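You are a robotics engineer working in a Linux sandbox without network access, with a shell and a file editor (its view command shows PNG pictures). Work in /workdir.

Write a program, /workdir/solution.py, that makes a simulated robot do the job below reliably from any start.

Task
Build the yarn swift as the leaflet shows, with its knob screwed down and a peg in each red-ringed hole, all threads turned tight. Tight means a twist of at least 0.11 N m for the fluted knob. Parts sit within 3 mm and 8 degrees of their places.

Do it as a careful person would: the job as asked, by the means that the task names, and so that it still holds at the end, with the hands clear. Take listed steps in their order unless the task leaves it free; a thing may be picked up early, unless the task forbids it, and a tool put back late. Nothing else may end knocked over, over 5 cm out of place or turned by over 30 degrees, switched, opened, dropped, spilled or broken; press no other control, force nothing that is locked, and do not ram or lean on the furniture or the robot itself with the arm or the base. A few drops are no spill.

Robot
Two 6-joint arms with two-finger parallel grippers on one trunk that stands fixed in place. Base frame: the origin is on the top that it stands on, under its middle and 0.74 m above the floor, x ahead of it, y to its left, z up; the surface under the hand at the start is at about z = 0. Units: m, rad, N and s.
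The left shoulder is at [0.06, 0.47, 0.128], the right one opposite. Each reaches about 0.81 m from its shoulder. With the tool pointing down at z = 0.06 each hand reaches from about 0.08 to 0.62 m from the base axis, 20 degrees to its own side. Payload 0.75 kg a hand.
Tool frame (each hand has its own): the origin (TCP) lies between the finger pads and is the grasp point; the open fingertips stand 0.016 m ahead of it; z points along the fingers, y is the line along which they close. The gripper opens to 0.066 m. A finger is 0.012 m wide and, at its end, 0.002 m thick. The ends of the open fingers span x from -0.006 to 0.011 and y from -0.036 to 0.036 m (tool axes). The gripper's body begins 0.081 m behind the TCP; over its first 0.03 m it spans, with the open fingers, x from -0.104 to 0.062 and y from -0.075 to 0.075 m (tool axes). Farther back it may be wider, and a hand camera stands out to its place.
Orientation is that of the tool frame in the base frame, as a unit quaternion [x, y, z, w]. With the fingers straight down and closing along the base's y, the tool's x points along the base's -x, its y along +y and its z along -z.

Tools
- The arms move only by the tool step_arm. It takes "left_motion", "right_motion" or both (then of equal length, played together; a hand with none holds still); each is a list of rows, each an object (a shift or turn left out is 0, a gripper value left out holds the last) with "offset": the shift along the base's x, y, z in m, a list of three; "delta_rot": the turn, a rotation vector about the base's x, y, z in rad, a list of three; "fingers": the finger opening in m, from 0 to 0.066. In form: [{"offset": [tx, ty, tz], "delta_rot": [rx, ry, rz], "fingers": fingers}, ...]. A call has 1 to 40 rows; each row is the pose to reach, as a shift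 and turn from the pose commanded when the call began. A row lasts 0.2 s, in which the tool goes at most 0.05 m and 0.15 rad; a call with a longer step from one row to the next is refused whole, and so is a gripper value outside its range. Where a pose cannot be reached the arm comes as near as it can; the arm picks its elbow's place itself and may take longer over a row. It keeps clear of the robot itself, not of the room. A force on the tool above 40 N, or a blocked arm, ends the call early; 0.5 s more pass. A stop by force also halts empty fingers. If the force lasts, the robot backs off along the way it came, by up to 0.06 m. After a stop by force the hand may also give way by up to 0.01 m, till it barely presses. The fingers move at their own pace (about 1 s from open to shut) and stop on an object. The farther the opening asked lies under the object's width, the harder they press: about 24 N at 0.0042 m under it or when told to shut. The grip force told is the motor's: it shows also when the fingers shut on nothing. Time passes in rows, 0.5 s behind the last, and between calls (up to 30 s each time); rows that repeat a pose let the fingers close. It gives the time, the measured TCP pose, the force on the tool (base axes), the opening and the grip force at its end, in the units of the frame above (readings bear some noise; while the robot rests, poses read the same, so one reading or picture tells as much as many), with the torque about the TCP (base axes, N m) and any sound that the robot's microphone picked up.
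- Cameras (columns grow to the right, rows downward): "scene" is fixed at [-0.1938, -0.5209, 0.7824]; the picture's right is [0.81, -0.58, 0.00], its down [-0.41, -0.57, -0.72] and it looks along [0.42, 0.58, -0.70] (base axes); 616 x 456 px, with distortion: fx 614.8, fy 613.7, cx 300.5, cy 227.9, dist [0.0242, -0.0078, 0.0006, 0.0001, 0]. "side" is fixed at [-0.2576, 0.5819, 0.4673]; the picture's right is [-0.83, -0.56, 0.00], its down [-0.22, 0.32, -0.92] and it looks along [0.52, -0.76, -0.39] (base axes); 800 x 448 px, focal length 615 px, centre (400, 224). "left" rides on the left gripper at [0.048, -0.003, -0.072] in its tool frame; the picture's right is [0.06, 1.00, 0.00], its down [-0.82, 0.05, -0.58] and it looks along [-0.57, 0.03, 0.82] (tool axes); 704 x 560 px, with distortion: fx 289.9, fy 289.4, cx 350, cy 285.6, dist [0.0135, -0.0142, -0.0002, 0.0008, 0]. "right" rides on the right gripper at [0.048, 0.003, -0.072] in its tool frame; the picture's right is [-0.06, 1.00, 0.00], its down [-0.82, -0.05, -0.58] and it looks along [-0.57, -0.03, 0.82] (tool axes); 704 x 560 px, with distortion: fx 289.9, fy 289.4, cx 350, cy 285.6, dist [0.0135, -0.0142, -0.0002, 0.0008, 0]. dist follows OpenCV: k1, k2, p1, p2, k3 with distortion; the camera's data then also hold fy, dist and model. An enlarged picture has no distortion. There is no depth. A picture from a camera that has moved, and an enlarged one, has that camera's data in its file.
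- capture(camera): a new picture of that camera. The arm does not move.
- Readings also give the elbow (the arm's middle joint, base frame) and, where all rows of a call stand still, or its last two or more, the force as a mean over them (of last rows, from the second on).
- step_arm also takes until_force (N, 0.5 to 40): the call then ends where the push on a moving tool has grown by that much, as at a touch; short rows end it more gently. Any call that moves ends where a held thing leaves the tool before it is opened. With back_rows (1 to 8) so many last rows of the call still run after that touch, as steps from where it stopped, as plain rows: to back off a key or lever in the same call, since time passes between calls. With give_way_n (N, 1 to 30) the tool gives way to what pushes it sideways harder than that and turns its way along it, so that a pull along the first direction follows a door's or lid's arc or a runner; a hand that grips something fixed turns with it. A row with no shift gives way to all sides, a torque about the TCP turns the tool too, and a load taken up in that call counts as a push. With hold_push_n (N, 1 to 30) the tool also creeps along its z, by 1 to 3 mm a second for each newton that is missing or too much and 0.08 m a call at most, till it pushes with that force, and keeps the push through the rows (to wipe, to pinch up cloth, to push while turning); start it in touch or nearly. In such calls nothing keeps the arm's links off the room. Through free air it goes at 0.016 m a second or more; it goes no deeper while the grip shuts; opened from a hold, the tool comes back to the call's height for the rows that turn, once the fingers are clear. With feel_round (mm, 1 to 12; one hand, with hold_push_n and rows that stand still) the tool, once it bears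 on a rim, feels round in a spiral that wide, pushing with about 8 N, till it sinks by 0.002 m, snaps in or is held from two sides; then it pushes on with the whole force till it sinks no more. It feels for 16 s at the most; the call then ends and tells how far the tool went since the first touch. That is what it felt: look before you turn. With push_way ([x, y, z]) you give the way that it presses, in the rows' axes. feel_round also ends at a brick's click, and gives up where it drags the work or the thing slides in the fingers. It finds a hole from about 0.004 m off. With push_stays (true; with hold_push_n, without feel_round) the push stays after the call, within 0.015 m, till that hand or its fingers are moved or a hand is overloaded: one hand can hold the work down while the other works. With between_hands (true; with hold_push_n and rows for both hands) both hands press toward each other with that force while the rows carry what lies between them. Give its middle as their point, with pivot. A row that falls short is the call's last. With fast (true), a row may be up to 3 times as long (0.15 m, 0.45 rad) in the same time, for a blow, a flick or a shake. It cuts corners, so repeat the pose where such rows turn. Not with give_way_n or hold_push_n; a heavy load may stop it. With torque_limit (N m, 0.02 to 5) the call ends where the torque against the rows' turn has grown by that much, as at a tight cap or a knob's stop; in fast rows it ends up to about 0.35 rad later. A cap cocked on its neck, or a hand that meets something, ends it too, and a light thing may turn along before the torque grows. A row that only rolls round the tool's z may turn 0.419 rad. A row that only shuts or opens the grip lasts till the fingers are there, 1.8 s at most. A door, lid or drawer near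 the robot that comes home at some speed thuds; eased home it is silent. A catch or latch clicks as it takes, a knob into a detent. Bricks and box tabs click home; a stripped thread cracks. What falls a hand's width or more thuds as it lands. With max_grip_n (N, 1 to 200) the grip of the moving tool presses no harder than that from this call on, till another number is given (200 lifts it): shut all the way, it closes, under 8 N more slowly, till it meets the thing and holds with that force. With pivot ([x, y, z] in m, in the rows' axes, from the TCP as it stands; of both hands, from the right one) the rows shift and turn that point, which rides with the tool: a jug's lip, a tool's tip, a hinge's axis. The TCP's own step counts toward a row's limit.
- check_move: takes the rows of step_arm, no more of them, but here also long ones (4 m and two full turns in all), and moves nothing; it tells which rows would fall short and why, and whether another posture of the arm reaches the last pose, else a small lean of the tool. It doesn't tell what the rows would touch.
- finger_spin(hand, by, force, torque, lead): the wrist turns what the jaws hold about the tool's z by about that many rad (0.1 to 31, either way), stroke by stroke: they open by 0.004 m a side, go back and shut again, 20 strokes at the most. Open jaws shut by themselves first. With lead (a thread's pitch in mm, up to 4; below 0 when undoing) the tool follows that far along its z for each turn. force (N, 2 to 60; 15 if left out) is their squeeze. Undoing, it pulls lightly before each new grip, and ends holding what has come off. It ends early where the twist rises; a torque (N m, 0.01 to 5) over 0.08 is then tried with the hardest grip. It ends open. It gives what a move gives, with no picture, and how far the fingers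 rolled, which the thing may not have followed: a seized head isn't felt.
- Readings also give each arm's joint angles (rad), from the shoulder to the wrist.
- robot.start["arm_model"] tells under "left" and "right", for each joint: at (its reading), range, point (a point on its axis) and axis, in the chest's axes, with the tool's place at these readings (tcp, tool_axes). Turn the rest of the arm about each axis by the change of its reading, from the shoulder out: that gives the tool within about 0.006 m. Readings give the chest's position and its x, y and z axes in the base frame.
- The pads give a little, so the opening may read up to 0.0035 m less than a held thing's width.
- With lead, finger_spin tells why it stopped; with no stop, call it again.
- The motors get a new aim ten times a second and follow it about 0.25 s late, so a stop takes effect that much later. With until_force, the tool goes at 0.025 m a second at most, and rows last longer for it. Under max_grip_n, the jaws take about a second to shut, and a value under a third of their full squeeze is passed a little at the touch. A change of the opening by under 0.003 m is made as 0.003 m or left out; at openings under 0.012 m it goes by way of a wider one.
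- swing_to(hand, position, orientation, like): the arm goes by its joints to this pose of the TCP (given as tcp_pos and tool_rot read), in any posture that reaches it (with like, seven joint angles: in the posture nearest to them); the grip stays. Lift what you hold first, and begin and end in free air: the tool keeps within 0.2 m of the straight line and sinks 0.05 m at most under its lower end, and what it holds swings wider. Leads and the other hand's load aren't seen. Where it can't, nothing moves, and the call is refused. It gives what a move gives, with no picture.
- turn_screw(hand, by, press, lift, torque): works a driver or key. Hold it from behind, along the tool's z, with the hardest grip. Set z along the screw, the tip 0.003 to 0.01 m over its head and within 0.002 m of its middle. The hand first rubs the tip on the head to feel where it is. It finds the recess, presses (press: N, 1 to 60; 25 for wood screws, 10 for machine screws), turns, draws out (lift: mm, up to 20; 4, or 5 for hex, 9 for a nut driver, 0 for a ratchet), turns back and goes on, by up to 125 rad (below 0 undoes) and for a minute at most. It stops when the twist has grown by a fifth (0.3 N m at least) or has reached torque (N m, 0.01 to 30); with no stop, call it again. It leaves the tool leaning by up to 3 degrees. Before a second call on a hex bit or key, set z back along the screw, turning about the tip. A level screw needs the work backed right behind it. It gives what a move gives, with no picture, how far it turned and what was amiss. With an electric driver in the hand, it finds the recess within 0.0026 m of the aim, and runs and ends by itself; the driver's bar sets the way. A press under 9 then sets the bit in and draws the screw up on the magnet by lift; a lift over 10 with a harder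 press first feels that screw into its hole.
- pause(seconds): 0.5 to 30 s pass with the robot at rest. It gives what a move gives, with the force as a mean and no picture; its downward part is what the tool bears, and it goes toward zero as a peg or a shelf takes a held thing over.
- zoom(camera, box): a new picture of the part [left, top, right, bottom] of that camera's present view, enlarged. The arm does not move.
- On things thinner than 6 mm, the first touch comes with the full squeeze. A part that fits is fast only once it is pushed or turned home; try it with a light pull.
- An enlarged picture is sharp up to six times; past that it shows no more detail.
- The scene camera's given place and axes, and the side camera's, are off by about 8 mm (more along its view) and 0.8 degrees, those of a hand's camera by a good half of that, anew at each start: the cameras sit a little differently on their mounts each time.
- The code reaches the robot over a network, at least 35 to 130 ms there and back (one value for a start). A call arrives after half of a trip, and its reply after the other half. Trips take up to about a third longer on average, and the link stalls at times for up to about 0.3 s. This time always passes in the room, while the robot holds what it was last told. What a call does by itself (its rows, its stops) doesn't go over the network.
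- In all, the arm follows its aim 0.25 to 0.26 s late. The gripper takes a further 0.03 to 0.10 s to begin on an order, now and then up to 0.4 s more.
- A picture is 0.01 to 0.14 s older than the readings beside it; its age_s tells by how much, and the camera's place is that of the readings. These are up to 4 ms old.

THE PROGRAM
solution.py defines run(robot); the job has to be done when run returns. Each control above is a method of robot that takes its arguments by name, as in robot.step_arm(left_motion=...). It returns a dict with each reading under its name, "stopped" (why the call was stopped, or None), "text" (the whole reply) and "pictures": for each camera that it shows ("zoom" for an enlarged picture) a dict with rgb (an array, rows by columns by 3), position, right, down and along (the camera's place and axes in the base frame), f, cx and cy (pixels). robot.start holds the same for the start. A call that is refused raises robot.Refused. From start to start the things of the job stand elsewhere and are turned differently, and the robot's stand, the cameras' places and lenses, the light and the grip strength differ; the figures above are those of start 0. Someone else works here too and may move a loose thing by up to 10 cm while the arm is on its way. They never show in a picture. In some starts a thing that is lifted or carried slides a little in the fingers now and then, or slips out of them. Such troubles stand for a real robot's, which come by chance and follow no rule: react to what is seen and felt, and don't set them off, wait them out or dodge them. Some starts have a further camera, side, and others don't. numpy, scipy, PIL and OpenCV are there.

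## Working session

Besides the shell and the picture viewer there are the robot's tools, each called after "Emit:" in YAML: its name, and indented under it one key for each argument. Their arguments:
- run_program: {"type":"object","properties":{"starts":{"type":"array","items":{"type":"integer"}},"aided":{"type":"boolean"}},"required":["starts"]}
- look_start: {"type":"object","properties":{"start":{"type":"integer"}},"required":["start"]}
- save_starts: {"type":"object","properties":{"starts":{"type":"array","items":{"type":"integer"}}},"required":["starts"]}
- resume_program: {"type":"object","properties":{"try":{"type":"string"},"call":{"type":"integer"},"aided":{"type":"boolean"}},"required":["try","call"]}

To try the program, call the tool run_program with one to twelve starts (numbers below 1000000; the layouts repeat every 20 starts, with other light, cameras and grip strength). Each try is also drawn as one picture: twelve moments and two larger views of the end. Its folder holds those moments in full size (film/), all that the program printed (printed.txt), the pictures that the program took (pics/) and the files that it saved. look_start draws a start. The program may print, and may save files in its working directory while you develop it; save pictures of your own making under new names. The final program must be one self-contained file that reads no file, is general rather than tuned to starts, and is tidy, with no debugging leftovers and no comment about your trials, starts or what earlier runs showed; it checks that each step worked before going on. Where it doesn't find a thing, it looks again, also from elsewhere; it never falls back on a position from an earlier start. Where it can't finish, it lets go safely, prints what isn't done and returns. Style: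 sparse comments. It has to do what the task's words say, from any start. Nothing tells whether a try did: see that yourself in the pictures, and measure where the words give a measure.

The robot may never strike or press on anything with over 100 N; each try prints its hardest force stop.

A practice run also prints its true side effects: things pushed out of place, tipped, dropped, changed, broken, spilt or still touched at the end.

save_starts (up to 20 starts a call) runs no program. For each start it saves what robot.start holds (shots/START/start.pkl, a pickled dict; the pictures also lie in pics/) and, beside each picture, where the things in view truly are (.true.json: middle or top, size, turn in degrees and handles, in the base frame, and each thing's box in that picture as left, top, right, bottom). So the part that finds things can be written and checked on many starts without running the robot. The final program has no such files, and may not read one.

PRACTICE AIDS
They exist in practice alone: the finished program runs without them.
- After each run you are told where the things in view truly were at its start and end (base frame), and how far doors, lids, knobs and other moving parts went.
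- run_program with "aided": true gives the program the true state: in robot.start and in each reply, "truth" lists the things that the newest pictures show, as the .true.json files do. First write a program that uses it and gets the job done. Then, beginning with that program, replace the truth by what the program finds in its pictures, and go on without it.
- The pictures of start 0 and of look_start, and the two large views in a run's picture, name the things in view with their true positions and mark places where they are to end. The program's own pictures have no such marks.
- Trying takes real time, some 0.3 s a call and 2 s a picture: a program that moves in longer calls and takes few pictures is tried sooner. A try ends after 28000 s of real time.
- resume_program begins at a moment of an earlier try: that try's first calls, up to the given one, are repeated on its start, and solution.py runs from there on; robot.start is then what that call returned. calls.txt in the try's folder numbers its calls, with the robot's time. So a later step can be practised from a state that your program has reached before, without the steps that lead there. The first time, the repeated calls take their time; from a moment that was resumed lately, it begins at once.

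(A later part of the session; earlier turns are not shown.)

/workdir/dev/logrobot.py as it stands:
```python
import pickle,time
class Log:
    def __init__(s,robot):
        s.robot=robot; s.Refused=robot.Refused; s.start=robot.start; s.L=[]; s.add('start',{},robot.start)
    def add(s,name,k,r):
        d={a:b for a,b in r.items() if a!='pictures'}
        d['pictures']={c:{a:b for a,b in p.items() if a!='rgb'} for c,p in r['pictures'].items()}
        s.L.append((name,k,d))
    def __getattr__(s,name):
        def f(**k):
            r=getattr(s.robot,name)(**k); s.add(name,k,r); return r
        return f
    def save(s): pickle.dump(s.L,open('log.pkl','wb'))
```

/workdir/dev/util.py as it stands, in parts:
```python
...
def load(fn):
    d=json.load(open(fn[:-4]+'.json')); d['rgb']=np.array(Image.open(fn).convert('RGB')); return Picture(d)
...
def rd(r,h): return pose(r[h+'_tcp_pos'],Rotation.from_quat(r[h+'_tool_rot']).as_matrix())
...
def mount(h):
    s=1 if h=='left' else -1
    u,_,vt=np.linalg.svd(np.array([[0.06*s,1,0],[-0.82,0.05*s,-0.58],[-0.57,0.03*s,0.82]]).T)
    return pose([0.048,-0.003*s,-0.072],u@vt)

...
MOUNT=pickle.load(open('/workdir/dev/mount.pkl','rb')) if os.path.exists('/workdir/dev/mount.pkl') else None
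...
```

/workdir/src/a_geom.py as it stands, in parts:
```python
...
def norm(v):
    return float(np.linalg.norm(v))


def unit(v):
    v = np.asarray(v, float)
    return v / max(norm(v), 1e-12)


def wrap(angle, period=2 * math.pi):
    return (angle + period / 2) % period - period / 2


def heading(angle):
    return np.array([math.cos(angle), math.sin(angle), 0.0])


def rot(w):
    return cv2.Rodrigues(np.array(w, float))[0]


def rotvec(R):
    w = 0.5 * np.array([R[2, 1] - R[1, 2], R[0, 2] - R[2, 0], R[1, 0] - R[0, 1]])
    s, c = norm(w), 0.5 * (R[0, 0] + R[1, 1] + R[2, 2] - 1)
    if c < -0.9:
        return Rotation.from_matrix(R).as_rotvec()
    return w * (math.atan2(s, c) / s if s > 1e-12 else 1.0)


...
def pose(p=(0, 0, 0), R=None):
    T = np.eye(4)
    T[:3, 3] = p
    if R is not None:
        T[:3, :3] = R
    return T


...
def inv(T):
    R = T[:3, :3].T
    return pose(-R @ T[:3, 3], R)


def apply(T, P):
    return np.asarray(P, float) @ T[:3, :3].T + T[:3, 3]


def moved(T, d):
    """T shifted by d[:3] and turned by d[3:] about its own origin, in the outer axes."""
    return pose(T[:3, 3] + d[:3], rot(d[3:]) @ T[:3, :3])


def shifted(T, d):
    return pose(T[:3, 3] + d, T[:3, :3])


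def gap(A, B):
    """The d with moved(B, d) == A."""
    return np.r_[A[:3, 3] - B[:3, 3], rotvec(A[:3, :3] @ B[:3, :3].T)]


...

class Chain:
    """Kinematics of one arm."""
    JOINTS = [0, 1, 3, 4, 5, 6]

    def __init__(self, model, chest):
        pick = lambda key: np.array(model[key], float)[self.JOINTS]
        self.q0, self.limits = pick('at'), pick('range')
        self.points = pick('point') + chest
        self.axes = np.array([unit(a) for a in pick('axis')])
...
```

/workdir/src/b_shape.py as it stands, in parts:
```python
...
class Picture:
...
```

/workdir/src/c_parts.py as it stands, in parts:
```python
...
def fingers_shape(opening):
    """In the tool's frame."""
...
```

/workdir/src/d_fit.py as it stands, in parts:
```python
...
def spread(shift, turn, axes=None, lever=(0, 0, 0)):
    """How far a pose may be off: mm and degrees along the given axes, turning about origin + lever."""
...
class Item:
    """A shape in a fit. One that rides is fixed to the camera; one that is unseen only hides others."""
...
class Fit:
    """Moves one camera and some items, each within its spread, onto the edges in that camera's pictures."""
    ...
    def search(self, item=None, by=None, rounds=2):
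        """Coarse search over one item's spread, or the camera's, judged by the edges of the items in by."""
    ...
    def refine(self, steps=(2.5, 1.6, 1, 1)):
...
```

View /workdir/pics/all_scene_a.png

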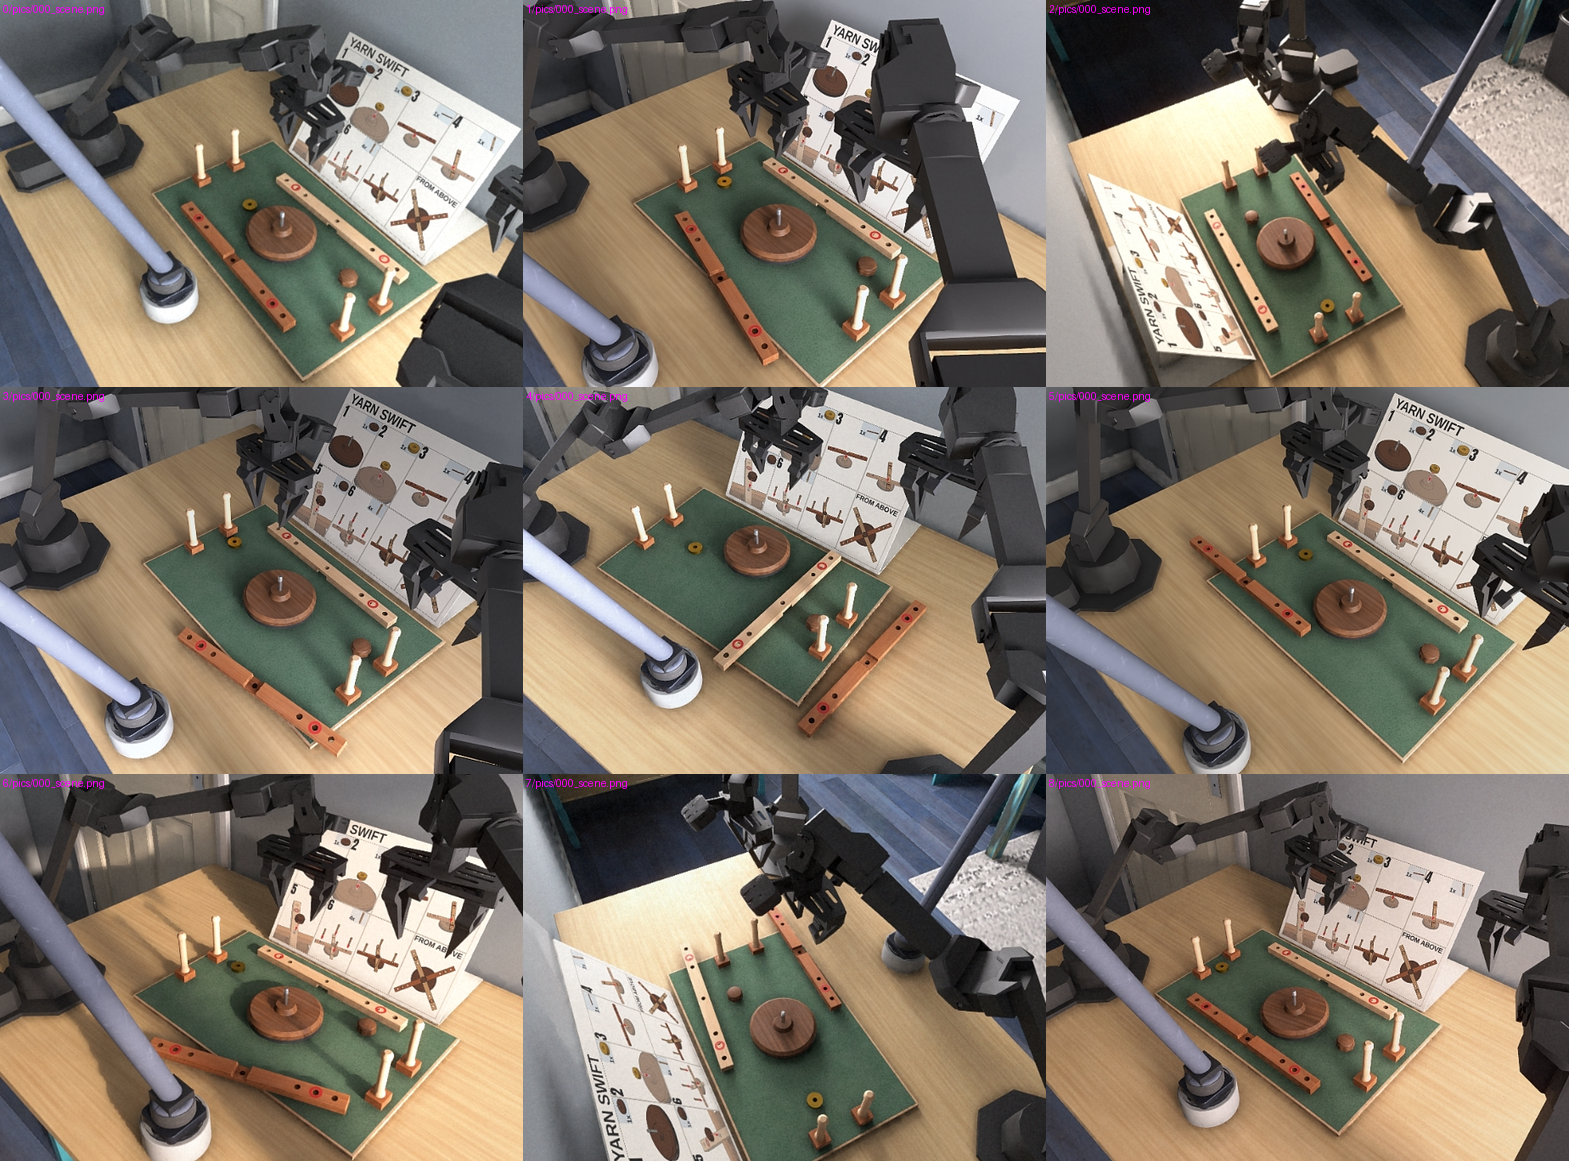

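View /workdir/pics/all_scene_b.png

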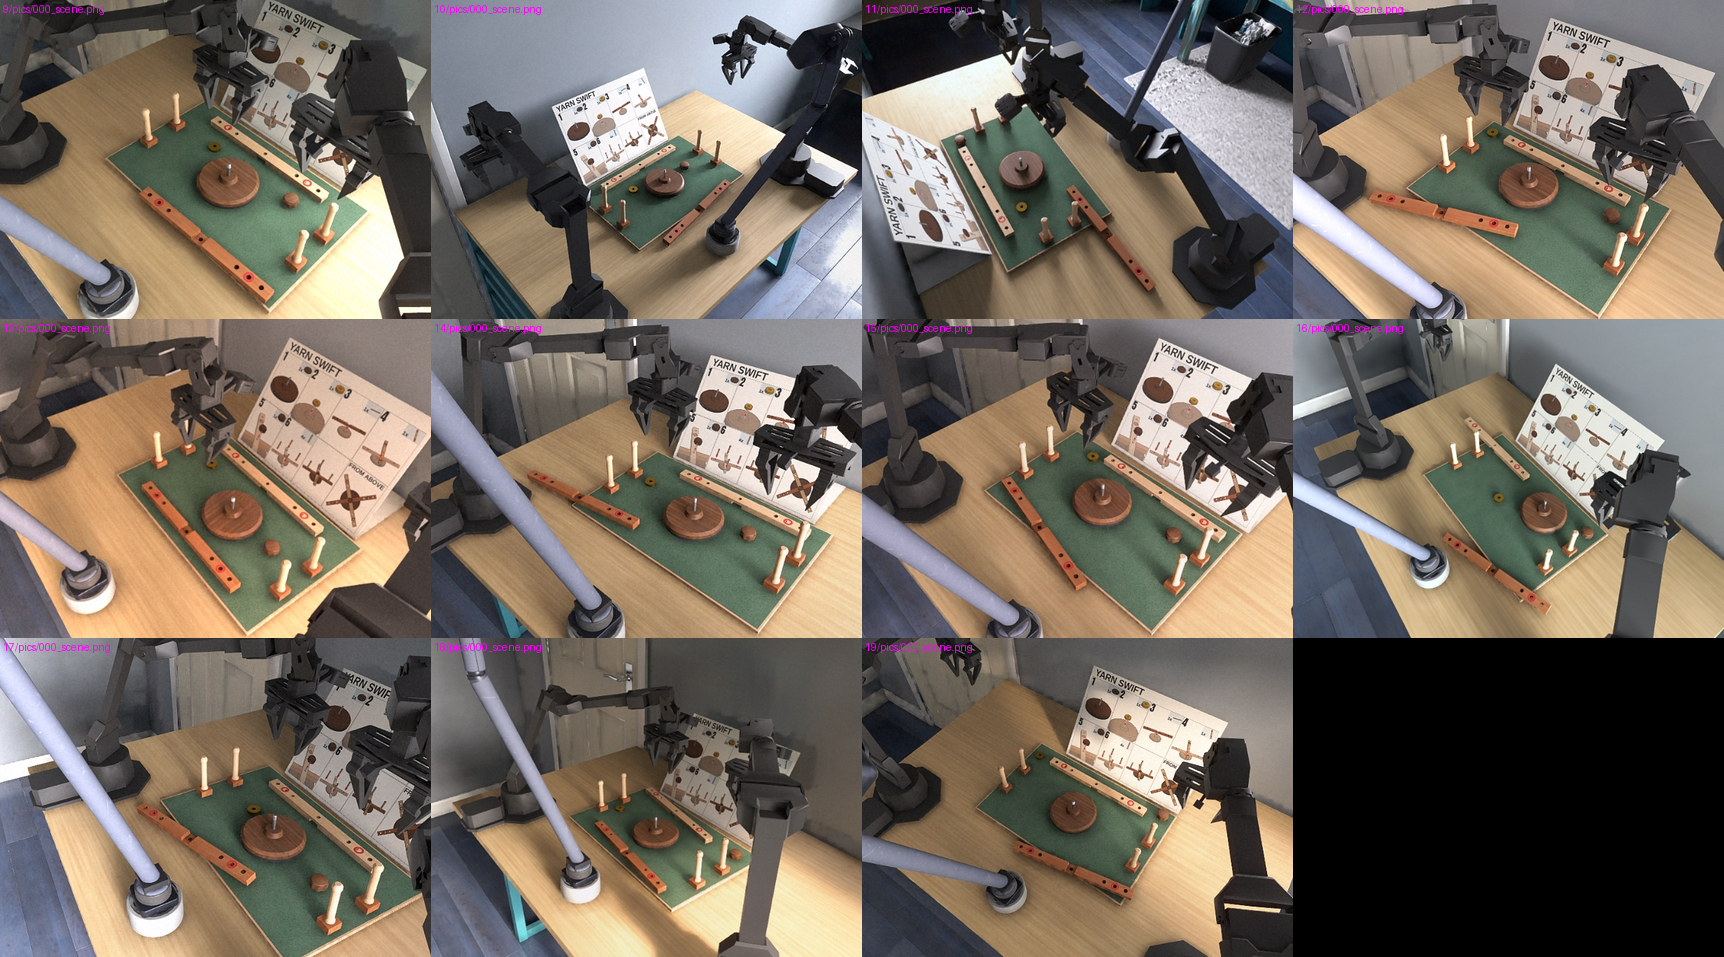

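```bash
cd /workdir; python - <<'E'
import json,glob
for s in range(20):
    T={}
    for f in sorted(glob.glob(f'shots/{s}/pics/*.true.json')):
        for t in json.load(open(f))['things']:
            if t['name']!='skein peg': T[t['name']]=t
    g=lambda n:T.get(n,{'centre':[9,9,9],'yaw':0,'tilt':0})
    o='%2d '%s
    for n,k in (('green felt board','bd'),('swift base','base'),('thick bearing washer','w'),('brown swift arm','br'),('pale swift arm','pa'),('fluted knob','k'),('swift leaflet','lf')):
        t=g(n); o+='%s(%3d,%4d'%(k,t['centre'][0]*1000,t['centre'][1]*1000)+(',%2d,y%4d,t%2d'%(t['centre'][2]*1000,t['yaw'],t['tilt']) if k in('br','pa') else '')+') '
    print(o)
E
```

```text
 0 bd(260,   0) base(250,   0) w(247, 104) br(135,   0,17,y -90,t 0) pa(360, -42,17,y  93,t 0) k(285,-157) lf(530,   0) 
 1 bd(360,  50) base(350,  50) w(367, 236) br(206,  37,17,y-102,t 0) pa(475,  50,17,y -90,t 0) k(411,-110) lf(630,  50) 
 2 bd(360,   0) base(350,   0) w(345, 183) br(235,   0,17,y -90,t 0) pa(475,   0,17,y -90,t 0) k(390,-108) lf(630,   0) 
 3 bd(352,  68) base(342,  68) w(372, 255) br(184, -56,17,y -79,t11) pa(467,  69,17,y -90,t 0) k(379,-112) lf(630,  50) 
 4 bd(257,  59) base(325,  74) w(254, 188) br(236,-251, 8,y 175,t 0) pa(242, -56,17,y  -3,t 0) k(244,-132) lf(530,  50) 
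 5 bd(360,  50) base(350,  50) w(394, 221) br(248, 244,17,y -89,t 0) pa(475,  50,17,y -90,t 0) k(378,-118) lf(630,  50) 
 6 bd(310,  50) base(300,  50) w(349, 221) br(144,   7,17,y -70,t 7) pa(425,  50,17,y -90,t 0) k(374, -79) lf(581,  47) 
 7 bd(360,  50) base(350,  50) w(368, 216) br(219,-117,17,y  88,t 0) pa(474, -93,17,y -95,t 0) k(407, -75) lf(630,  50) 
 8 bd(260,  50) base(246,  28) w(248, 260) br(135,  50,17,y -90,t 0) pa(375,  50,17,y -90,t 0) k(250,-100) lf(530,  50) 
 9 bd(360,  50) base(350,  50) w(410, 155) br(204, -19,17,y  93,t 0) pa(475,  50,17,y -90,t 0) k(414, -79) lf(635,  58) 
10 bd(9000,9000) base(300, -50) w(351,  50) br(132, -43,14,y -84,t12) pa(425, -50,17,y -90,t 0) k(316,-172) lf(9000,9000) 
11 bd(360, -50) base(350, -50) w(409,  63) br(249, 259,15,y  94,t 2) pa(475, -50,17,y -90,t 0) k(468,-263) lf(632, -67) 
12 bd(354,  50) base(367,  80) w(465, 276) br(180, 181,16,y -69,t 7) pa(469,  52,17,y -89,t 0) k(411,-116) lf(630,  50) 
13 bd(360,   0) base(346, -23) w(412, 146) br(235,   0,17,y -90,t 0) pa(475,   0,17,y -90,t 0) k(359,-145) lf(630, -20) 
14 bd(360,  50) base(350,  50) w(392, 220) br(223, 308,17,y -83,t 0) pa(476,   4,17,y -90,t 0) k(390, -71) lf(630,  50) 
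15 bd(348, 101) base(352, 122) w(453, 252) br(197, 166,17,y  78,t 0) pa(472,  44,17,y  90,t 0) k(397, -54) lf(630,  50) 
16 bd(9000,9000) base(361, -42) w(284,  82) br(133,-104,16,y -73,t 7) pa(400, 269,17,y  91,t 0) k(421,-168) lf(9000,9000) 
17 bd(306,  56) base(296,  56) w(317, 162) br(137, 139,17,y -74,t 8) pa(421,  57,17,y -90,t 0) k(297, -94) lf(582,  61) 
18 bd(302,  52) base(292,  53) w(298, 243) br(170,  32,17,y  84,t 0) pa(423, 106,17,y -99,t 0) k(405,-161) lf(580,  50) 
19 bd(310,   0) base(300,   0) w(422, 224) br(150,-100,17,y -79,t 0) pa(425,   0,17,y -90,t 0) k(448,-223) lf(582, -47) 
```

```bash
cd /workdir; cat > dev/t1.py <<'E'
from util import *
for s in range(20):
    d=pickle.load(open(f'/workdir/shots/{s}/start.pkl','rb'))
    o='%2d '%s
    for h in('left','right'):
        m=inv(rd(d,h))@Picture(d['pictures'][h]).given
        g=gap(m,MOUNT[h]); o+='%s %s w%.0f m%.1f/%.1f  '%(h[0],np.round(d[h+'_tcp_pos'],2),d[h+'_gripper_width']*1000,norm(g[:3])*1000,norm(g[3:])*1000)
    p=d['pictures']['scene']; o+=' scene %s f%.0f %s side %s'%(np.round(p['position'],2),p['f'],p['rgb'].shape[:2],np.round(d['pictures']['side']['position'],2))
    print(o, np.round(d['chest position'],3))
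E
cd dev; python t1.py; tail -3 ../runs/008_start0/calls.txt | cut -c1-300; python - <<'E'
import pickle
L=pickle.load(open('/workdir/runs/008_start0/log.pkl','rb'))
print(L[-1][2]['text'][:1500]); print(L[-1][2]['stopped'])
E
```

```text
 0 l [0.29 0.01 0.22] w66 m2.1/0.8  r [ 0.35 -0.38  0.26] w66 m1.1/3.0   scene [-0.19 -0.52  0.78] f615 (456, 616) side [-0.26  0.58  0.47] [ 0.    -0.     0.128]
 1 l [0.34 0.08 0.22] w66 m2.0/2.9  r [ 0.29 -0.21  0.3 ] w66 m0.9/2.9   scene [-0.11 -0.45  0.72] f615 (456, 616) side [0.15 0.83 0.33] [-0.    -0.     0.128]
 2 l [0.29 0.03 0.26] w66 m1.7/2.2  r [ 0.28 -0.22  0.29] w66 m0.6/2.1   scene [0.61 0.59 1.1 ] f615 (456, 616) side [ 0.09 -0.75  0.34] [-0.    -0.     0.128]
 3 l [0.34 0.09 0.22] w66 m1.2/2.5  r [ 0.34 -0.25  0.26] w66 m0.9/1.8   scene [-0.1  -0.44  0.76] f611 (456, 616) side [0.17 0.83 0.33] [ 0.    -0.     0.128]
 4 l [0.35 0.04 0.23] w66 m1.5/1.6  r [ 0.32 -0.27  0.31] w66 m0.6/1.0   scene [-0.23 -0.42  0.78] f591 (456, 616) side [ 0.18 -0.81  0.38] [-0.    -0.     0.128]
 5 l [0.33 0.12 0.26] w66 m1.5/2.5  r [ 0.35 -0.22  0.23] w66 m0.9/1.3   scene [-0.13 -0.33  0.75] f584 (456, 616) side [ 0.13 -0.68  0.33] [-0.     0.     0.128]
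 6 l [0.34 0.08 0.22] w66 m2.0/2.0  r [ 0.31 -0.17  0.29] w66 m0.9/2.2   scene [-0.27 -0.41  0.66] f615 (456, 616) side [-0.37  0.61  0.34] [-0.    -0.     0.128]
 7 l [0.29 0.03 0.27] w66 m1.2/2.2  r [ 0.29 -0.2   0.28] w66 m0.7/2.1   scene [0.56 0.47 0.82] f514 (456, 616) side [-0.45  0.89  0.58] [-0.    -0.     0.128]
 8 l [0.35 0.06 0.23] w66 m0.8/2.3  r [ 0.36 -0.32  0.25] w66 m0.5/3.0   scene [-0.26 -0.47  0.73] f575 (456, 616) side [ 0.38 -0.79  0.34] [0.    0.    0.128]
 9 l [0.35 0.07 0.22] w66 m1.3/1.4  r [ 0.3  -0.19  0.28] w66 m0.8/1.5   scene [-0.13 -0.38  0.76] f615 (456, 616) side [-0.59 -0.73  0.37] [0.    0.    0.128]
10 l [0.4  0.47 0.29] w66 m0.9/2.4  r [ 0.32 -0.42  0.3 ] w66 m0.7/2.0   scene [-0.46  0.77  1.03] f615 (456, 616) side [-0.42 -0.59  0.57] [0.    0.    0.128]
11 l [ 0.29 -0.    0.23] w66 m0.5/2.2  r [ 0.29 -0.21  0.32] w66 m0.3/2.2   scene [0.57 0.54 0.89] f486 (456, 616) side [ 0.03 -0.75  0.44] [-0.     0.     0.128]
12 l [0.32 0.15 0.23] w66 m1.1/3.1  r [ 0.31 -0.16  0.23] w66 m0.6/2.4   scene [-0.21 -0.33  0.75] f615 (456, 616) side [-0.02  0.83  0.4 ] [ 0.    -0.     0.128]
13 l [0.29 0.02 0.23] w66 m0.8/2.7  r [ 0.41 -0.41  0.25] w66 m0.7/1.3   scene [-0.09 -0.52  0.8 ] f615 (456, 616) side [0.34 0.7  0.4 ] [-0.    -0.     0.128]
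14 l [0.32 0.14 0.23] w66 m0.8/2.0  r [ 0.32 -0.16  0.23] w66 m0.5/0.8   scene [-0.27 -0.36  0.67] f588 (456, 616) side [ 0.6  -0.6   0.48] [-0.     0.     0.128]
15 l [0.31 0.17 0.23] w66 m1.2/0.9  r [ 0.33 -0.14  0.27] w66 m0.6/1.5   scene [-0.16 -0.32  0.78] f615 (456, 616) side [-0.51 -0.79  0.39] [0.    0.    0.128]
16 l [0.4  0.61 0.21] w66 m1.7/2.9  r [ 0.3  -0.29  0.32] w66 m0.5/2.2   scene [-0.07 -0.42  0.89] f483 (456, 616) side [-0.66 -0.7   0.64] [ 0.    -0.     0.128]
17 l [0.34 0.09 0.22] w66 m1.5/1.6  r [ 0.3  -0.19  0.26] w66 m0.9/1.5   scene [-0.15 -0.51  0.65] f615 (456, 616) side [-0.05  1.17  0.42] [ 0.    -0.     0.128]
18 l [0.34 0.08 0.22] w66 m1.6/2.9  r [ 0.35 -0.23  0.23] w66 m0.6/2.2   scene [-0.41 -0.76  0.76] f615 (456, 616) side [0.12 0.82 0.32] [-0.    -0.     0.128]
19 l [0.4  0.47 0.24] w66 m0.9/3.1  r [ 0.35 -0.31  0.25] w66 m0.3/2.7   scene [-0.15 -0.32  0.92] f504 (456, 616) side [ 0.07 -0.78  0.39] [0.    0.    0.128]
5 10.3 s step_arm
6 12.7 s step_arm
7 15.4 s step_arm
time: 15.4
left_tcp_pos: [0.5246, 0.4546, 0.2496]
left_tool_rot: [-0.094, 0.992, 0.07, -0.055]
left_wrist_force: [-1.8, -0.5, 0.2]
left_torque: [0.04, -0.39, -0.08]
left_gripper_width: 0.0659
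left_grip_force: 0.0
left_joint angles: [0.084, 0.538, 0.0, 0.726, -0.129, 2.009, 0.223]
left_elbow: [0.264, 0.453, 0.355]
right_tcp_pos: [0.4639, -0.3135, 0.2155]
right_tool_rot: [-0.175, 0.973, 0.011, 0.148]
right_wrist_force: [2.2, 1.4, 0.2]
right_torque: [0.0, 0.02, 0.03]
right_gripper_width: 0.0659
right_grip_force: 0.1
right_joint angles: [0.387, 0.052, 0.0, 1.578, -0.042, 1.215, 0.04]
right_elbow: [0.13, -0.4409, 0.4241]
left joints allow a turn about the tool's z of: [3.142, -2.793]
right joints allow a turn about the tool's z of: [2.967, -2.967]
chest position: [0.0001, -0.0002, 0.1281]
chest axes: [[1.0, -0.0001, 0.0], [0.0001, 1.0, 0.0], [0.0, 0.0, 1.0]]
stops so far: 1, the hardest at 45 N
stopped in row 10 (left hand): the force on the tool passed its limit at 45 N (the readings are from after the stop); the commanded pose is now the measured one
stopped in row 10 (left hand): the force on the tool passed its limit at 45 N (the readings are from after the stop); the commanded pose is now the measured one
```

```bash
cd /workdir/src; python - <<'E'
s=open('a_geom.py').read()
i=s.index('class Chain')
s=s[:i]+'''def turn_about(axis, a, b):
    """The angle that turns a toward b about the axis."""
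    return math.atan2(np.linalg.det([axis, a, b]), a @ b - (a @ axis) * (b @ axis))


class Chain:
    """Kinematics of one arm: shoulder yaw and pitch, elbow, and a wrist whose three axes meet."""
    JOINTS = [0, 1, 3, 4, 5, 6]

    def __init__(self, model, chest):
        pick = lambda key: np.array(model[key], float)[self.JOINTS]
        self.q0, self.limits = pick('at'), pick('range')
        self.points = pick('point') + chest
        self.axes = np.array([unit(a) for a in pick('axis')])
        u, _, vt = np.linalg.svd(np.array(model['tool_axes'], float).T)
        self.tool = pose(np.array(model['tcp']) + chest, u @ vt)
        self.shoulder, elbow, wrist = self.points[[1, 2, 4]]
        self.wrist = apply(inv(self.tool), wrist)
        self.lengths = norm(elbow - self.shoulder), norm(wrist - elbow)
        self.straight = self.q0[2] - turn_about(self.axes[2], elbow - self.shoulder, wrist - elbow)

    def frames(self, q):
        R, p = np.eye(3), np.zeros(3)
        points, axes = np.empty((6, 3)), np.empty((6, 3))
        for i in range(6):
            points[i], axes[i] = R @ self.points[i] + p, R @ self.axes[i]
            R = R @ rot(self.axes[i] * (q[i] - self.q0[i]))
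            p = points[i] - R @ self.points[i]
        return pose(p, R) @ self.tool, points, axes

    def forward(self, q):
        return self.frames(q)[0]

    def jacobian(self, q):
        T, points, axes = self.frames(q)
        return T, np.vstack([np.cross(axes, T[:3, 3] - points).T, axes.T])

    def stretch(self, T):
        return norm(apply(T, self.wrist) - self.shoulder)

    def inverse(self, goal):
        """Joint angles for this pose with the elbow up, or None."""
        a, b = self.lengths
        reach = apply(goal, self.wrist) - self.shoulder
        cosine = (reach @ reach - a * a - b * b) / (2 * a * b)
        if abs(cosine) > 0.999:
            return None
        q = self.q0.copy()
        q[2] = self.straight + math.acos(cosine)
        q[0] += turn_about(self.axes[0], self.points[4] - self.shoulder, reach)
        _, points, axes = self.frames(q)
        q[1] += turn_about(axes[1], points[4] - self.shoulder, reach)
        for joint, column in ((3, 2), (4, 2), (5, 0)):
            T, _, axes = self.frames(q)
            q[joint] = wrap(q[joint] + turn_about(axes[joint], T[:3, column], goal[:3, column]))
        return self.polish(goal, q)

    def polish(self, goal, q):
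        T, J = self.jacobian(q)
        return q + np.linalg.solve(J.T @ J + 1e-6 * np.eye(6), J.T @ gap(goal, T))
'''
open('a_geom.py','w').write(s)
E
cd ../dev; cat > t1.py <<'E'
from util import *
import time
for s in (0,5,16):
    d=pickle.load(open(f'/workdir/shots/{s}/start.pkl','rb'))
    for h in('left','right'):
        ch=Chain(d['arm_model'][h],np.array([0,0,0.128])); rng=np.random.default_rng(0); e=[]
        t=time.time()
        for _ in range(200):
            q=np.array([rng.uniform(-0.5,1.4),rng.uniform(-0.3,1),rng.uniform(0.45,2.2),rng.uniform(-1,1),rng.uniform(0.5,2.1),rng.uniform(-3,3)])
            T=ch.forward(q)
            if np.hypot(*(apply(T,ch.wrist)-ch.shoulder)[:2])<0.1: continue
            e.append(np.abs(ch.inverse(T)-q).max())
        print(s,h,ch.straight,ch.wrist,np.max(e),np.median(e),(time.time()-t)/200)
E
python t1.py
```

```text
0 left 0.19622887115375326 [-0.     -0.0001 -0.1998] 2.5171054559181005e-05 4.6651079649295824e-07 0.0005572795867919922
0 right 0.195775965483876 [-0.0001 -0.     -0.1997] 9.763976274279607e-06 5.883657304694978e-07 0.0005602586269378662
5 left 0.19589016678102067 [-0.0001 -0.     -0.1998] 3.5259497236372894e-06 3.95665523900135e-07 0.0005594635009765625
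5 right 0.19621457017904986 [-0.0001 -0.     -0.1997] 1.2488506480057282e-05 5.445088647748619e-07 0.0005390417575836182
16 left 0.19603672832035723 [-0.     -0.     -0.1997] 7.756295502536759e-06 4.998305835890449e-07 0.0005413222312927246
16 right 0.19593544515708583 [-0.0001  0.     -0.1997] 4.647152956005485e-06 5.129870612741172e-07 0.0005620145797729493
```

```bash
cd /workdir/src; cat > e_hand.py <<'E'
from d_fit import *

# ---------------------------------------------------------------- one arm

DOWN = np.diag([-1.0, 1.0, -1.0])
OPEN = 66 * MM


class Trouble(Exception):
    """A step went wrong and has to be taken up again."""


def between(A, B, s, yaw=None):
    """The pose a share s of the way from A to B, turning by yaw about the vertical."""
    turn = B[:3, :3] @ A[:3, :3].T
    if yaw is None:
        yaw = math.atan2(turn[1, 0] - turn[0, 1], turn[0, 0] + turn[1, 1])
    lean = rotvec(rot(-EZ * yaw) @ turn)
    return pose(A[:3, 3] + s * (B[:3, 3] - A[:3, 3]), rot(EZ * yaw * s) @ rot(lean * s) @ A[:3, :3])


def sweep(A, B, pace=25 * MM, yaw=None):
    """Poses from A to B, one for each row, easing in and out."""
    turn = 2 * norm(gap(between(A, B, 0.5, yaw), A)[3:])
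    rows = int(1.3 * max(norm(B[:3, 3] - A[:3, 3]) / pace, turn / 0.1)) + 2
    shares = np.arange(1, rows + 1) / rows
    return [between(A, B, s - 0.3 * math.sin(2 * math.pi * s) / (2 * math.pi), yaw) for s in shares]


class Hand:
    """Poses are true poses of the tool: the readings, corrected by what the hand's camera has shown."""
    FRICTION = np.array([5.3, 8.5, 9.1, 2.4, 2.5, 6.5]) * 1e-3
    SAG = np.array([0, 34, 35, 50, 30, 0]) * 1e-3
    DOUBT = np.r_[[0.03] * 6, 0.012, 0.012, 0.003, 0.004, 0.004, 0.015]

    def __init__(self, robot, name):
        self.robot, self.name, self.side = robot, name, 1 if name == 'left' else -1
        self.chain = Chain(robot.start['arm_model'][name], np.array(robot.start['chest position']))
        self.offsets, self.covariance = np.zeros(12), np.diag(self.DOUBT ** 2)
        self.sightings, self.rest, self.rest_at = [], np.zeros(6), np.zeros(6)
        self.held, self.grip = None, None
        self.read(robot.start)
        self.command, self.drag, self.trim = self.reading, np.zeros(6), np.zeros(6)
        self.aim = self.q
        picture = Picture(robot.start['pictures'][name])
        self.told_mount = self.mount = picture.pose = inv(self.reading) @ picture.given
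        fingers = Item(fingers_shape(self.width), np.eye(4))
        self.mount = Fit([picture], [fingers], spread(4, 0.35)).search().refine().camera

    def read(self, reply):
        own = lambda key: reply[f'{self.name}_{key}']
        self.reading = pose(own('tcp_pos'), Rotation.from_quat(own('tool_rot')).as_matrix())
        self.q = self.chain.polish(self.reading, np.array(own('joint angles'))[Chain.JOINTS])
        self.width, self.force = own('gripper_width'), np.array(own('wrist_force'))
        return reply

    @property
    def pose(self):
        return self.true(self.q)

    def modelled(self, q):
        """The pose by the joint offsets and the stand's offset, and its derivative by these."""
        T, J = self.chain.jacobian(q + self.offsets[:6])
        T = pose(self.offsets[6:9], rot(self.offsets[9:])) @ T
        by_stand = np.eye(6)
        by_stand[:3, 3:] = np.cross(np.eye(3), T[:3, 3]).T
        return T, np.c_[J, by_stand]

    def nearby(self, q):
        return self.rest * math.exp(-0.5 * norm((q - self.rest_at) / [0.3, 0.4, 0.5, 1, 1, 2]) ** 2)

    def true(self, q):
        return moved(self.modelled(q)[0], self.nearby(q))

    def solve(self, T):
        """The joint readings at which the tool truly has this pose, or None."""
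        stand = inv(pose(self.offsets[6:9], rot(self.offsets[9:])))
        q = self.chain.inverse(stand @ T)
        if q is None:
            return None
        q = self.chain.polish(stand @ moved(T, -self.nearby(q - self.offsets[:6])), q) - self.offsets[:6]
        low, high = self.chain.limits.T
        if q[2] < self.chain.straight + 0.2 or np.any(q < low + 0.05) or np.any(q > high - 0.05):
            return None
        return q

    def learn(self, T, covariance):
        """Takes in that the tool was seen at T."""
        self.sightings = self.sightings[-24:] + [(self.q, T, covariance)]
        for _ in range(2):
            information = np.diag(self.DOUBT ** -2.0)
            pull = -information @ self.offsets
            for q, seen, unsure in self.sightings:
                model, H = self.modelled(q)
                weight = np.linalg.inv(unsure + H[:, :6] @ H[:, :6].T * 0.004 ** 2 + np.diag([1e-6] * 3 + [1e-5] * 3))
                information += H.T @ weight @ H
                pull += H.T @ weight @ gap(seen, model)
            self.covariance = np.linalg.inv(information)
            self.offsets = self.offsets + self.covariance @ pull
        self.rest, self.rest_at = gap(T, self.modelled(self.q)[0]), self.q

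    def camera_spread(self):
        T, H = self.modelled(self.q)
        tool = H @ self.covariance @ H.T + np.diag([2 * MM] * 3 + [0.4 * DEG] * 3) ** 2
        lever = np.eye(6)
        lever[:3, 3:] = np.cross(np.eye(3), T[:3, :3] @ self.mount[:3, 3]).T
        return lever @ np.linalg.cholesky(tool)

    def picture(self):
        picture = Picture(self.robot.capture(camera=self.name)['pictures'][self.name])
        self.q = self.chain.polish(picture.given @ inv(self.told_mount), self.q)
        picture.pose = self.pose @ self.mount
        return picture

    def sag(self, q):
        T, points, axes = self.chain.frames(q)
        return self.SAG * np.cross(axes, np.array([points[4]] * 3 + [T[:3, 3]] * 3) - points)[:, 2]

    def lead(self, q):
        """The pose to command so that the soft joints come to q."""
        self.drag = np.clip(self.drag + (q - self.aim) / 0.002, -1, 1)
        self.aim = q
        return self.chain.forward(q + self.sag(q) + self.FRICTION * self.drag + self.trim)

    def play(self, commands, **options):
        fingers = {'fingers': options.pop('fingers')} if 'fingers' in options else {}
        for first in range(0, len(commands), 40):
            part = commands[first:first + 40]
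            rows = [{'offset': d[:3].tolist(), 'delta_rot': d[3:].tolist(), **fingers}
                    for d in (gap(T, self.command) for T in part)]
            reply = self.read(self.robot.step_arm(**{self.name + '_motion': rows}, **options))
            if reply['stopped']:
                self.after_stop(reply)
                raise Trouble(reply['stopped'])
            self.command = part[-1]

    def after_stop(self, reply):
        self.aim, self.drag, self.trim = self.q, np.zeros(6), np.zeros(6)
        self.command = self.reading if 'now the measured' in reply['text'] else self.lead(self.q)

    def follow(self, poses, **options):
        joints = [self.solve(T) for T in poses]
        if any(q is None for q in joints):
            raise Trouble('out of reach')
        self.play([self.lead(q) for q in joints + joints[-1:]], **options)

    @property
    def aimed(self):
        return self.true(self.aim)

    def go(self, T, pace=20 * MM, **options):
        self.follow(sweep(self.aimed, T, pace), **options)

    def swing(self, T):
        """Goes to a pose in the readings' terms; the command is then known exactly."""
        q = self.chain.inverse(T)
        self.read(self.robot.swing_to(hand=self.name, position=T[:3, 3].tolist(), like=np.insert(q, 2, 0).tolist(),
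                                      orientation=Rotation.from_matrix(T[:3, :3]).as_quat().tolist()))
        self.command, self.aim, self.drag, self.trim = T, self.q, np.zeros(6), np.zeros(6)

    def set_fingers(self, opening, **options):
        self.play([self.command] * 2, fingers=opening, **options)
E
cd ..; cat > solution.py <<'E'
import sys; sys.path[:0]=['/workdir/src','/workdir/dev']
from e_hand import *
from logrobot import Log
import pickle
def run(robot):
    robot=Log(robot)
    hands=[Hand(robot,n) for n in('left','right')]
    for h in hands: h.swing(pose([0.3,0.5*h.side,0.24],DOWN))
    rng=np.random.default_rng(0); res=[]
    for h in hands:
      for k in range(4):
        az=-h.side*rng.uniform(0.3,0.6); d=rng.uniform(0.42,0.53)
        p=np.array([0.06,0.47*h.side,0.15])+d*heading(az); p[0]=min(p[0],0.38)
        if p[0]==0.38: p[1]=0.47*h.side-h.side*math.sqrt(d*d-0.32**2); p[2]=0.16
        T=pose(p,rot(EZ*(az+rng.uniform(-0.5,0.5)))@rot(-EY*rng.uniform(0.1,0.4))@DOWN)
        for mode in range(4):
            h.trim=np.zeros(6)
            h.go(shifted(T,[rng.uniform(-0.02,0.02),rng.uniform(-0.02,0.02),0.03]))
            h.go(T); g=h.solve(T); es=[gap(h.pose,T)[:3]]
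            up=h.solve(shifted(T,EZ*0.008))
            for it in range(4):
                if mode==0:   # plain hop
                    h.trim+=0.8*(g-h.q); h.drag[0]=h.drag[0]
                    path=[up,up]+[up+(g-up)*s for s in(.35,.65,.9,1,1)]
                elif mode==1: # loop on all joints
                    h.trim+=0.7*(g-h.q)*(1 if it else 0.5)
                    u=up.copy(); 
                    for j in range(6):
                        if abs(u[j]-g[j])<0.012: u[j]=g[j]+0.012*(1 if u[j]>=g[j] else -1)
                    path=[u,u]+[u+(g-u)*s for s in(.35,.65,.9,1,1)]
                elif mode==2: # loop, quick end
                    h.trim+=0.7*(g-h.q)*(1 if it else 0.5)
                    u=up.copy(); 
                    for j in range(6):
                        if abs(u[j]-g[j])<0.015: u[j]=g[j]+0.015*(1 if u[j]>=g[j] else -1)
                    path=[u,u,u]+[u+(g-u)*s for s in(.5,1,1,1)]
                if mode<3: h.play([h.lead(q) for q in path])
                else:   # dither
                    h.trim+=0.8*(g-h.q)*(1 if it else 0); h.drag[:]=0; h.aim=g
                    c=g+h.sag(g)+h.trim
                    amp=[2.2,2.0,1.8,1.6,1.45,1.3,1.15,1.0,0.85,0.7,0]
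                    h.play([h.chain.forward(c+h.FRICTION*a*(-1)**i*np.array([1,1,-1,1,1,1])) for i,a in enumerate(amp) for _ in range(2)])
                es.append(gap(h.pose,T)[:3])
            L=shifted(T,-EZ*0.012); a=h.pose; h.go(L,pace=0.004); es.append(gap(h.pose,shifted(a,-EZ*0.012))[:3])
            res.append((h.name,k,mode,np.array(es)))
      h.go(shifted(h.aimed,[-0.03,0,0.03])); h.swing(pose([0.3,0.5*h.side,0.24],DOWN))
    pickle.dump(res,open('res.pkl','wb')); robot.save()
E
```

```text
(no output)
```

Emit:
run_program:
  starts: [2,13,5]

```text
start 2: the program ran to its end; ended at 541 s after 230 calls; force stops 0; side effects: none; picture: runs/009_start2/film.png
truly, at the start (base frame, m): swift base middle [0.35, 0.0, 0.044], turned -90.0 degrees; thick bearing washer middle [0.345, 0.183, 0.013], turned -17.0 degrees; brown swift arm middle [0.235, 0.0, 0.017], turned -90.0 degrees; pale swift arm middle [0.475, 0.0, 0.017], turned -90.0 degrees; skein peg middle [0.395, -0.23, 0.063], turned -90.0 degrees; skein peg middle [0.395, 0.23, 0.063], turned -90.0 degrees; skein peg middle [0.305, -0.23, 0.063], turned -90.0 degrees; skein peg middle [0.305, 0.23, 0.063], turned -90.0 degrees; fluted knob middle [0.39, -0.108, 0.02], turned -112.0 degrees; green felt board middle [0.36, 0.0, 0.013], turned -90.0 degrees; swift leaflet middle [0.63, 0.0, 0.133], turned -90.0 degrees
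truly, at the end (base frame, m): swift base middle [0.35, 0.0, 0.044], turned -90.0 degrees; thick bearing washer middle [0.345, 0.183, 0.013], turned -17.0 degrees; brown swift arm middle [0.235, 0.0, 0.017], turned -90.0 degrees; pale swift arm middle [0.475, 0.0, 0.017], turned -90.0 degrees; skein peg middle [0.395, -0.23, 0.063], turned -90.0 degrees; skein peg middle [0.395, 0.23, 0.063], turned -90.0 degrees; skein peg middle [0.305, -0.23, 0.063], turned -90.0 degrees; skein peg middle [0.305, 0.23, 0.063], turned -90.0 degrees; fluted knob middle [0.39, -0.108, 0.02], turned -112.0 degrees

start 13: the program ran to its end; ended at 531 s after 230 calls; force stops 0; side effects: none; picture: runs/009_start13/film.png
truly, at the start (base frame, m): swift base middle [0.346, -0.023, 0.044], turned 7.0 degrees; thick bearing washer middle [0.412, 0.146, 0.013], turned -151.0 degrees; brown swift arm middle [0.235, 0.0, 0.017], turned -90.0 degrees; pale swift arm middle [0.475, 0.0, 0.017], turned -90.0 degrees; skein peg middle [0.395, -0.23, 0.063], turned -90.0 degrees; skein peg middle [0.395, 0.23, 0.063], turned -90.0 degrees; skein peg middle [0.305, -0.23, 0.063], turned -90.0 degrees; skein peg middle [0.305, 0.23, 0.063], turned -90.0 degrees; fluted knob middle [0.359, -0.145, 0.02], turned 158.0 degrees; green felt board middle [0.36, 0.0, 0.013], turned -90.0 degrees; swift leaflet middle [0.63, -0.02, 0.133], turned -90.0 degrees
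truly, at the end (base frame, m): swift base middle [0.346, -0.023, 0.044], turned 7.0 degrees; thick bearing washer middle [0.412, 0.146, 0.013], turned -151.0 degrees; brown swift arm middle [0.235, 0.0, 0.017], turned -90.0 degrees; pale swift arm middle [0.475, 0.0, 0.017], turned -90.0 degrees; skein peg middle [0.395, -0.23, 0.063], turned -90.0 degrees; skein peg middle [0.395, 0.23, 0.063], turned -90.0 degrees; skein peg middle [0.305, -0.23, 0.063], turned -90.0 degrees; skein peg middle [0.305, 0.23, 0.063], turned -90.0 degrees; fluted knob middle [0.359, -0.145, 0.02], turned 158.0 degrees

start 5: the program ran to its end; ended at 540 s after 230 calls; force stops 0; side effects: none; picture: runs/009_start5/film.png
truly, at the start (base frame, m): swift base middle [0.35, 0.05, 0.044], turned -90.0 degrees; thick bearing washer middle [0.394, 0.221, 0.013], turned 37.0 degrees; brown swift arm middle [0.248, 0.244, 0.017], turned -89.0 degrees; pale swift arm middle [0.475, 0.05, 0.017], turned -90.0 degrees; skein peg middle [0.395, -0.18, 0.063], turned -90.0 degrees; skein peg middle [0.395, 0.28, 0.063], turned -90.0 degrees; skein peg middle [0.305, -0.18, 0.063], turned -90.0 degrees; skein peg middle [0.305, 0.28, 0.063], turned -90.0 degrees; fluted knob middle [0.378, -0.118, 0.02], turned -70.0 degrees; green felt board middle [0.36, 0.05, 0.013], turned -90.0 degrees; swift leaflet middle [0.63, 0.05, 0.133], turned -90.0 degrees
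truly, at the end (base frame, m): swift base middle [0.35, 0.05, 0.044], turned -90.0 degrees; thick bearing washer middle [0.394, 0.221, 0.013], turned 37.0 degrees; brown swift arm middle [0.248, 0.244, 0.017], turned -89.0 degrees; pale swift arm middle [0.475, 0.05, 0.017], turned -90.0 degrees; skein peg middle [0.395, -0.18, 0.063], turned -90.0 degrees; skein peg middle [0.395, 0.28, 0.063], turned -90.0 degrees; skein peg middle [0.305, -0.18, 0.063], turned -90.0 degrees; skein peg middle [0.305, 0.28, 0.063], turned -90.0 degrees; fluted knob middle [0.378, -0.118, 0.02], turned -70.0 degrees
```

```bash
cd /workdir; cat > dev/t2.py <<'E'
from util import *
R=[r for f in glob.glob(sys.argv[1]+'*/res.pkl') for r in pickle.load(open(f,'rb'))]
for m in sorted({r[2] for r in R}):
    E=np.array([r[3] for r in R if r[2]==m])*1000
    lat=np.hypot(E[...,0],E[...,1])
    print(m,'lat rms',np.sqrt((lat**2).mean(0)).round(2),'med',np.median(lat,0).round(2),'z',np.sqrt((E[...,2]**2).mean(0)).round(2),'min-of-5 max',lat[:,:-1].min(1).max().round(2))
E
cd dev; python t2.py ../runs/009
```

```text
0 lat rms [0.95 1.06 1.15 1.33 1.13 0.62] med [0.89 0.75 0.99 1.22 1.04 0.45] z [2.62 1.86 1.42 2.42 1.72 2.18] min-of-5 max 1.26
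1 lat rms [0.9  1.03 1.02 1.04 0.92 0.91] med [0.65 0.98 0.8  0.71 0.71 0.62] z [2.85 1.01 1.36 1.05 1.06 1.14] min-of-5 max 1.02
2 lat rms [1.03 1.03 1.22 1.09 1.2  1.01] med [0.75 1.01 0.89 0.84 0.87 0.48] z [2.52 1.17 1.1  1.01 0.96 0.78] min-of-5 max 1.27
3 lat rms [1.12 0.83 1.07 0.8  1.03 0.96] med [0.75 0.7  0.83 0.63 0.78 0.74] z [2.54 1.75 1.16 1.15 1.52 1.47] min-of-5 max 1.04
```

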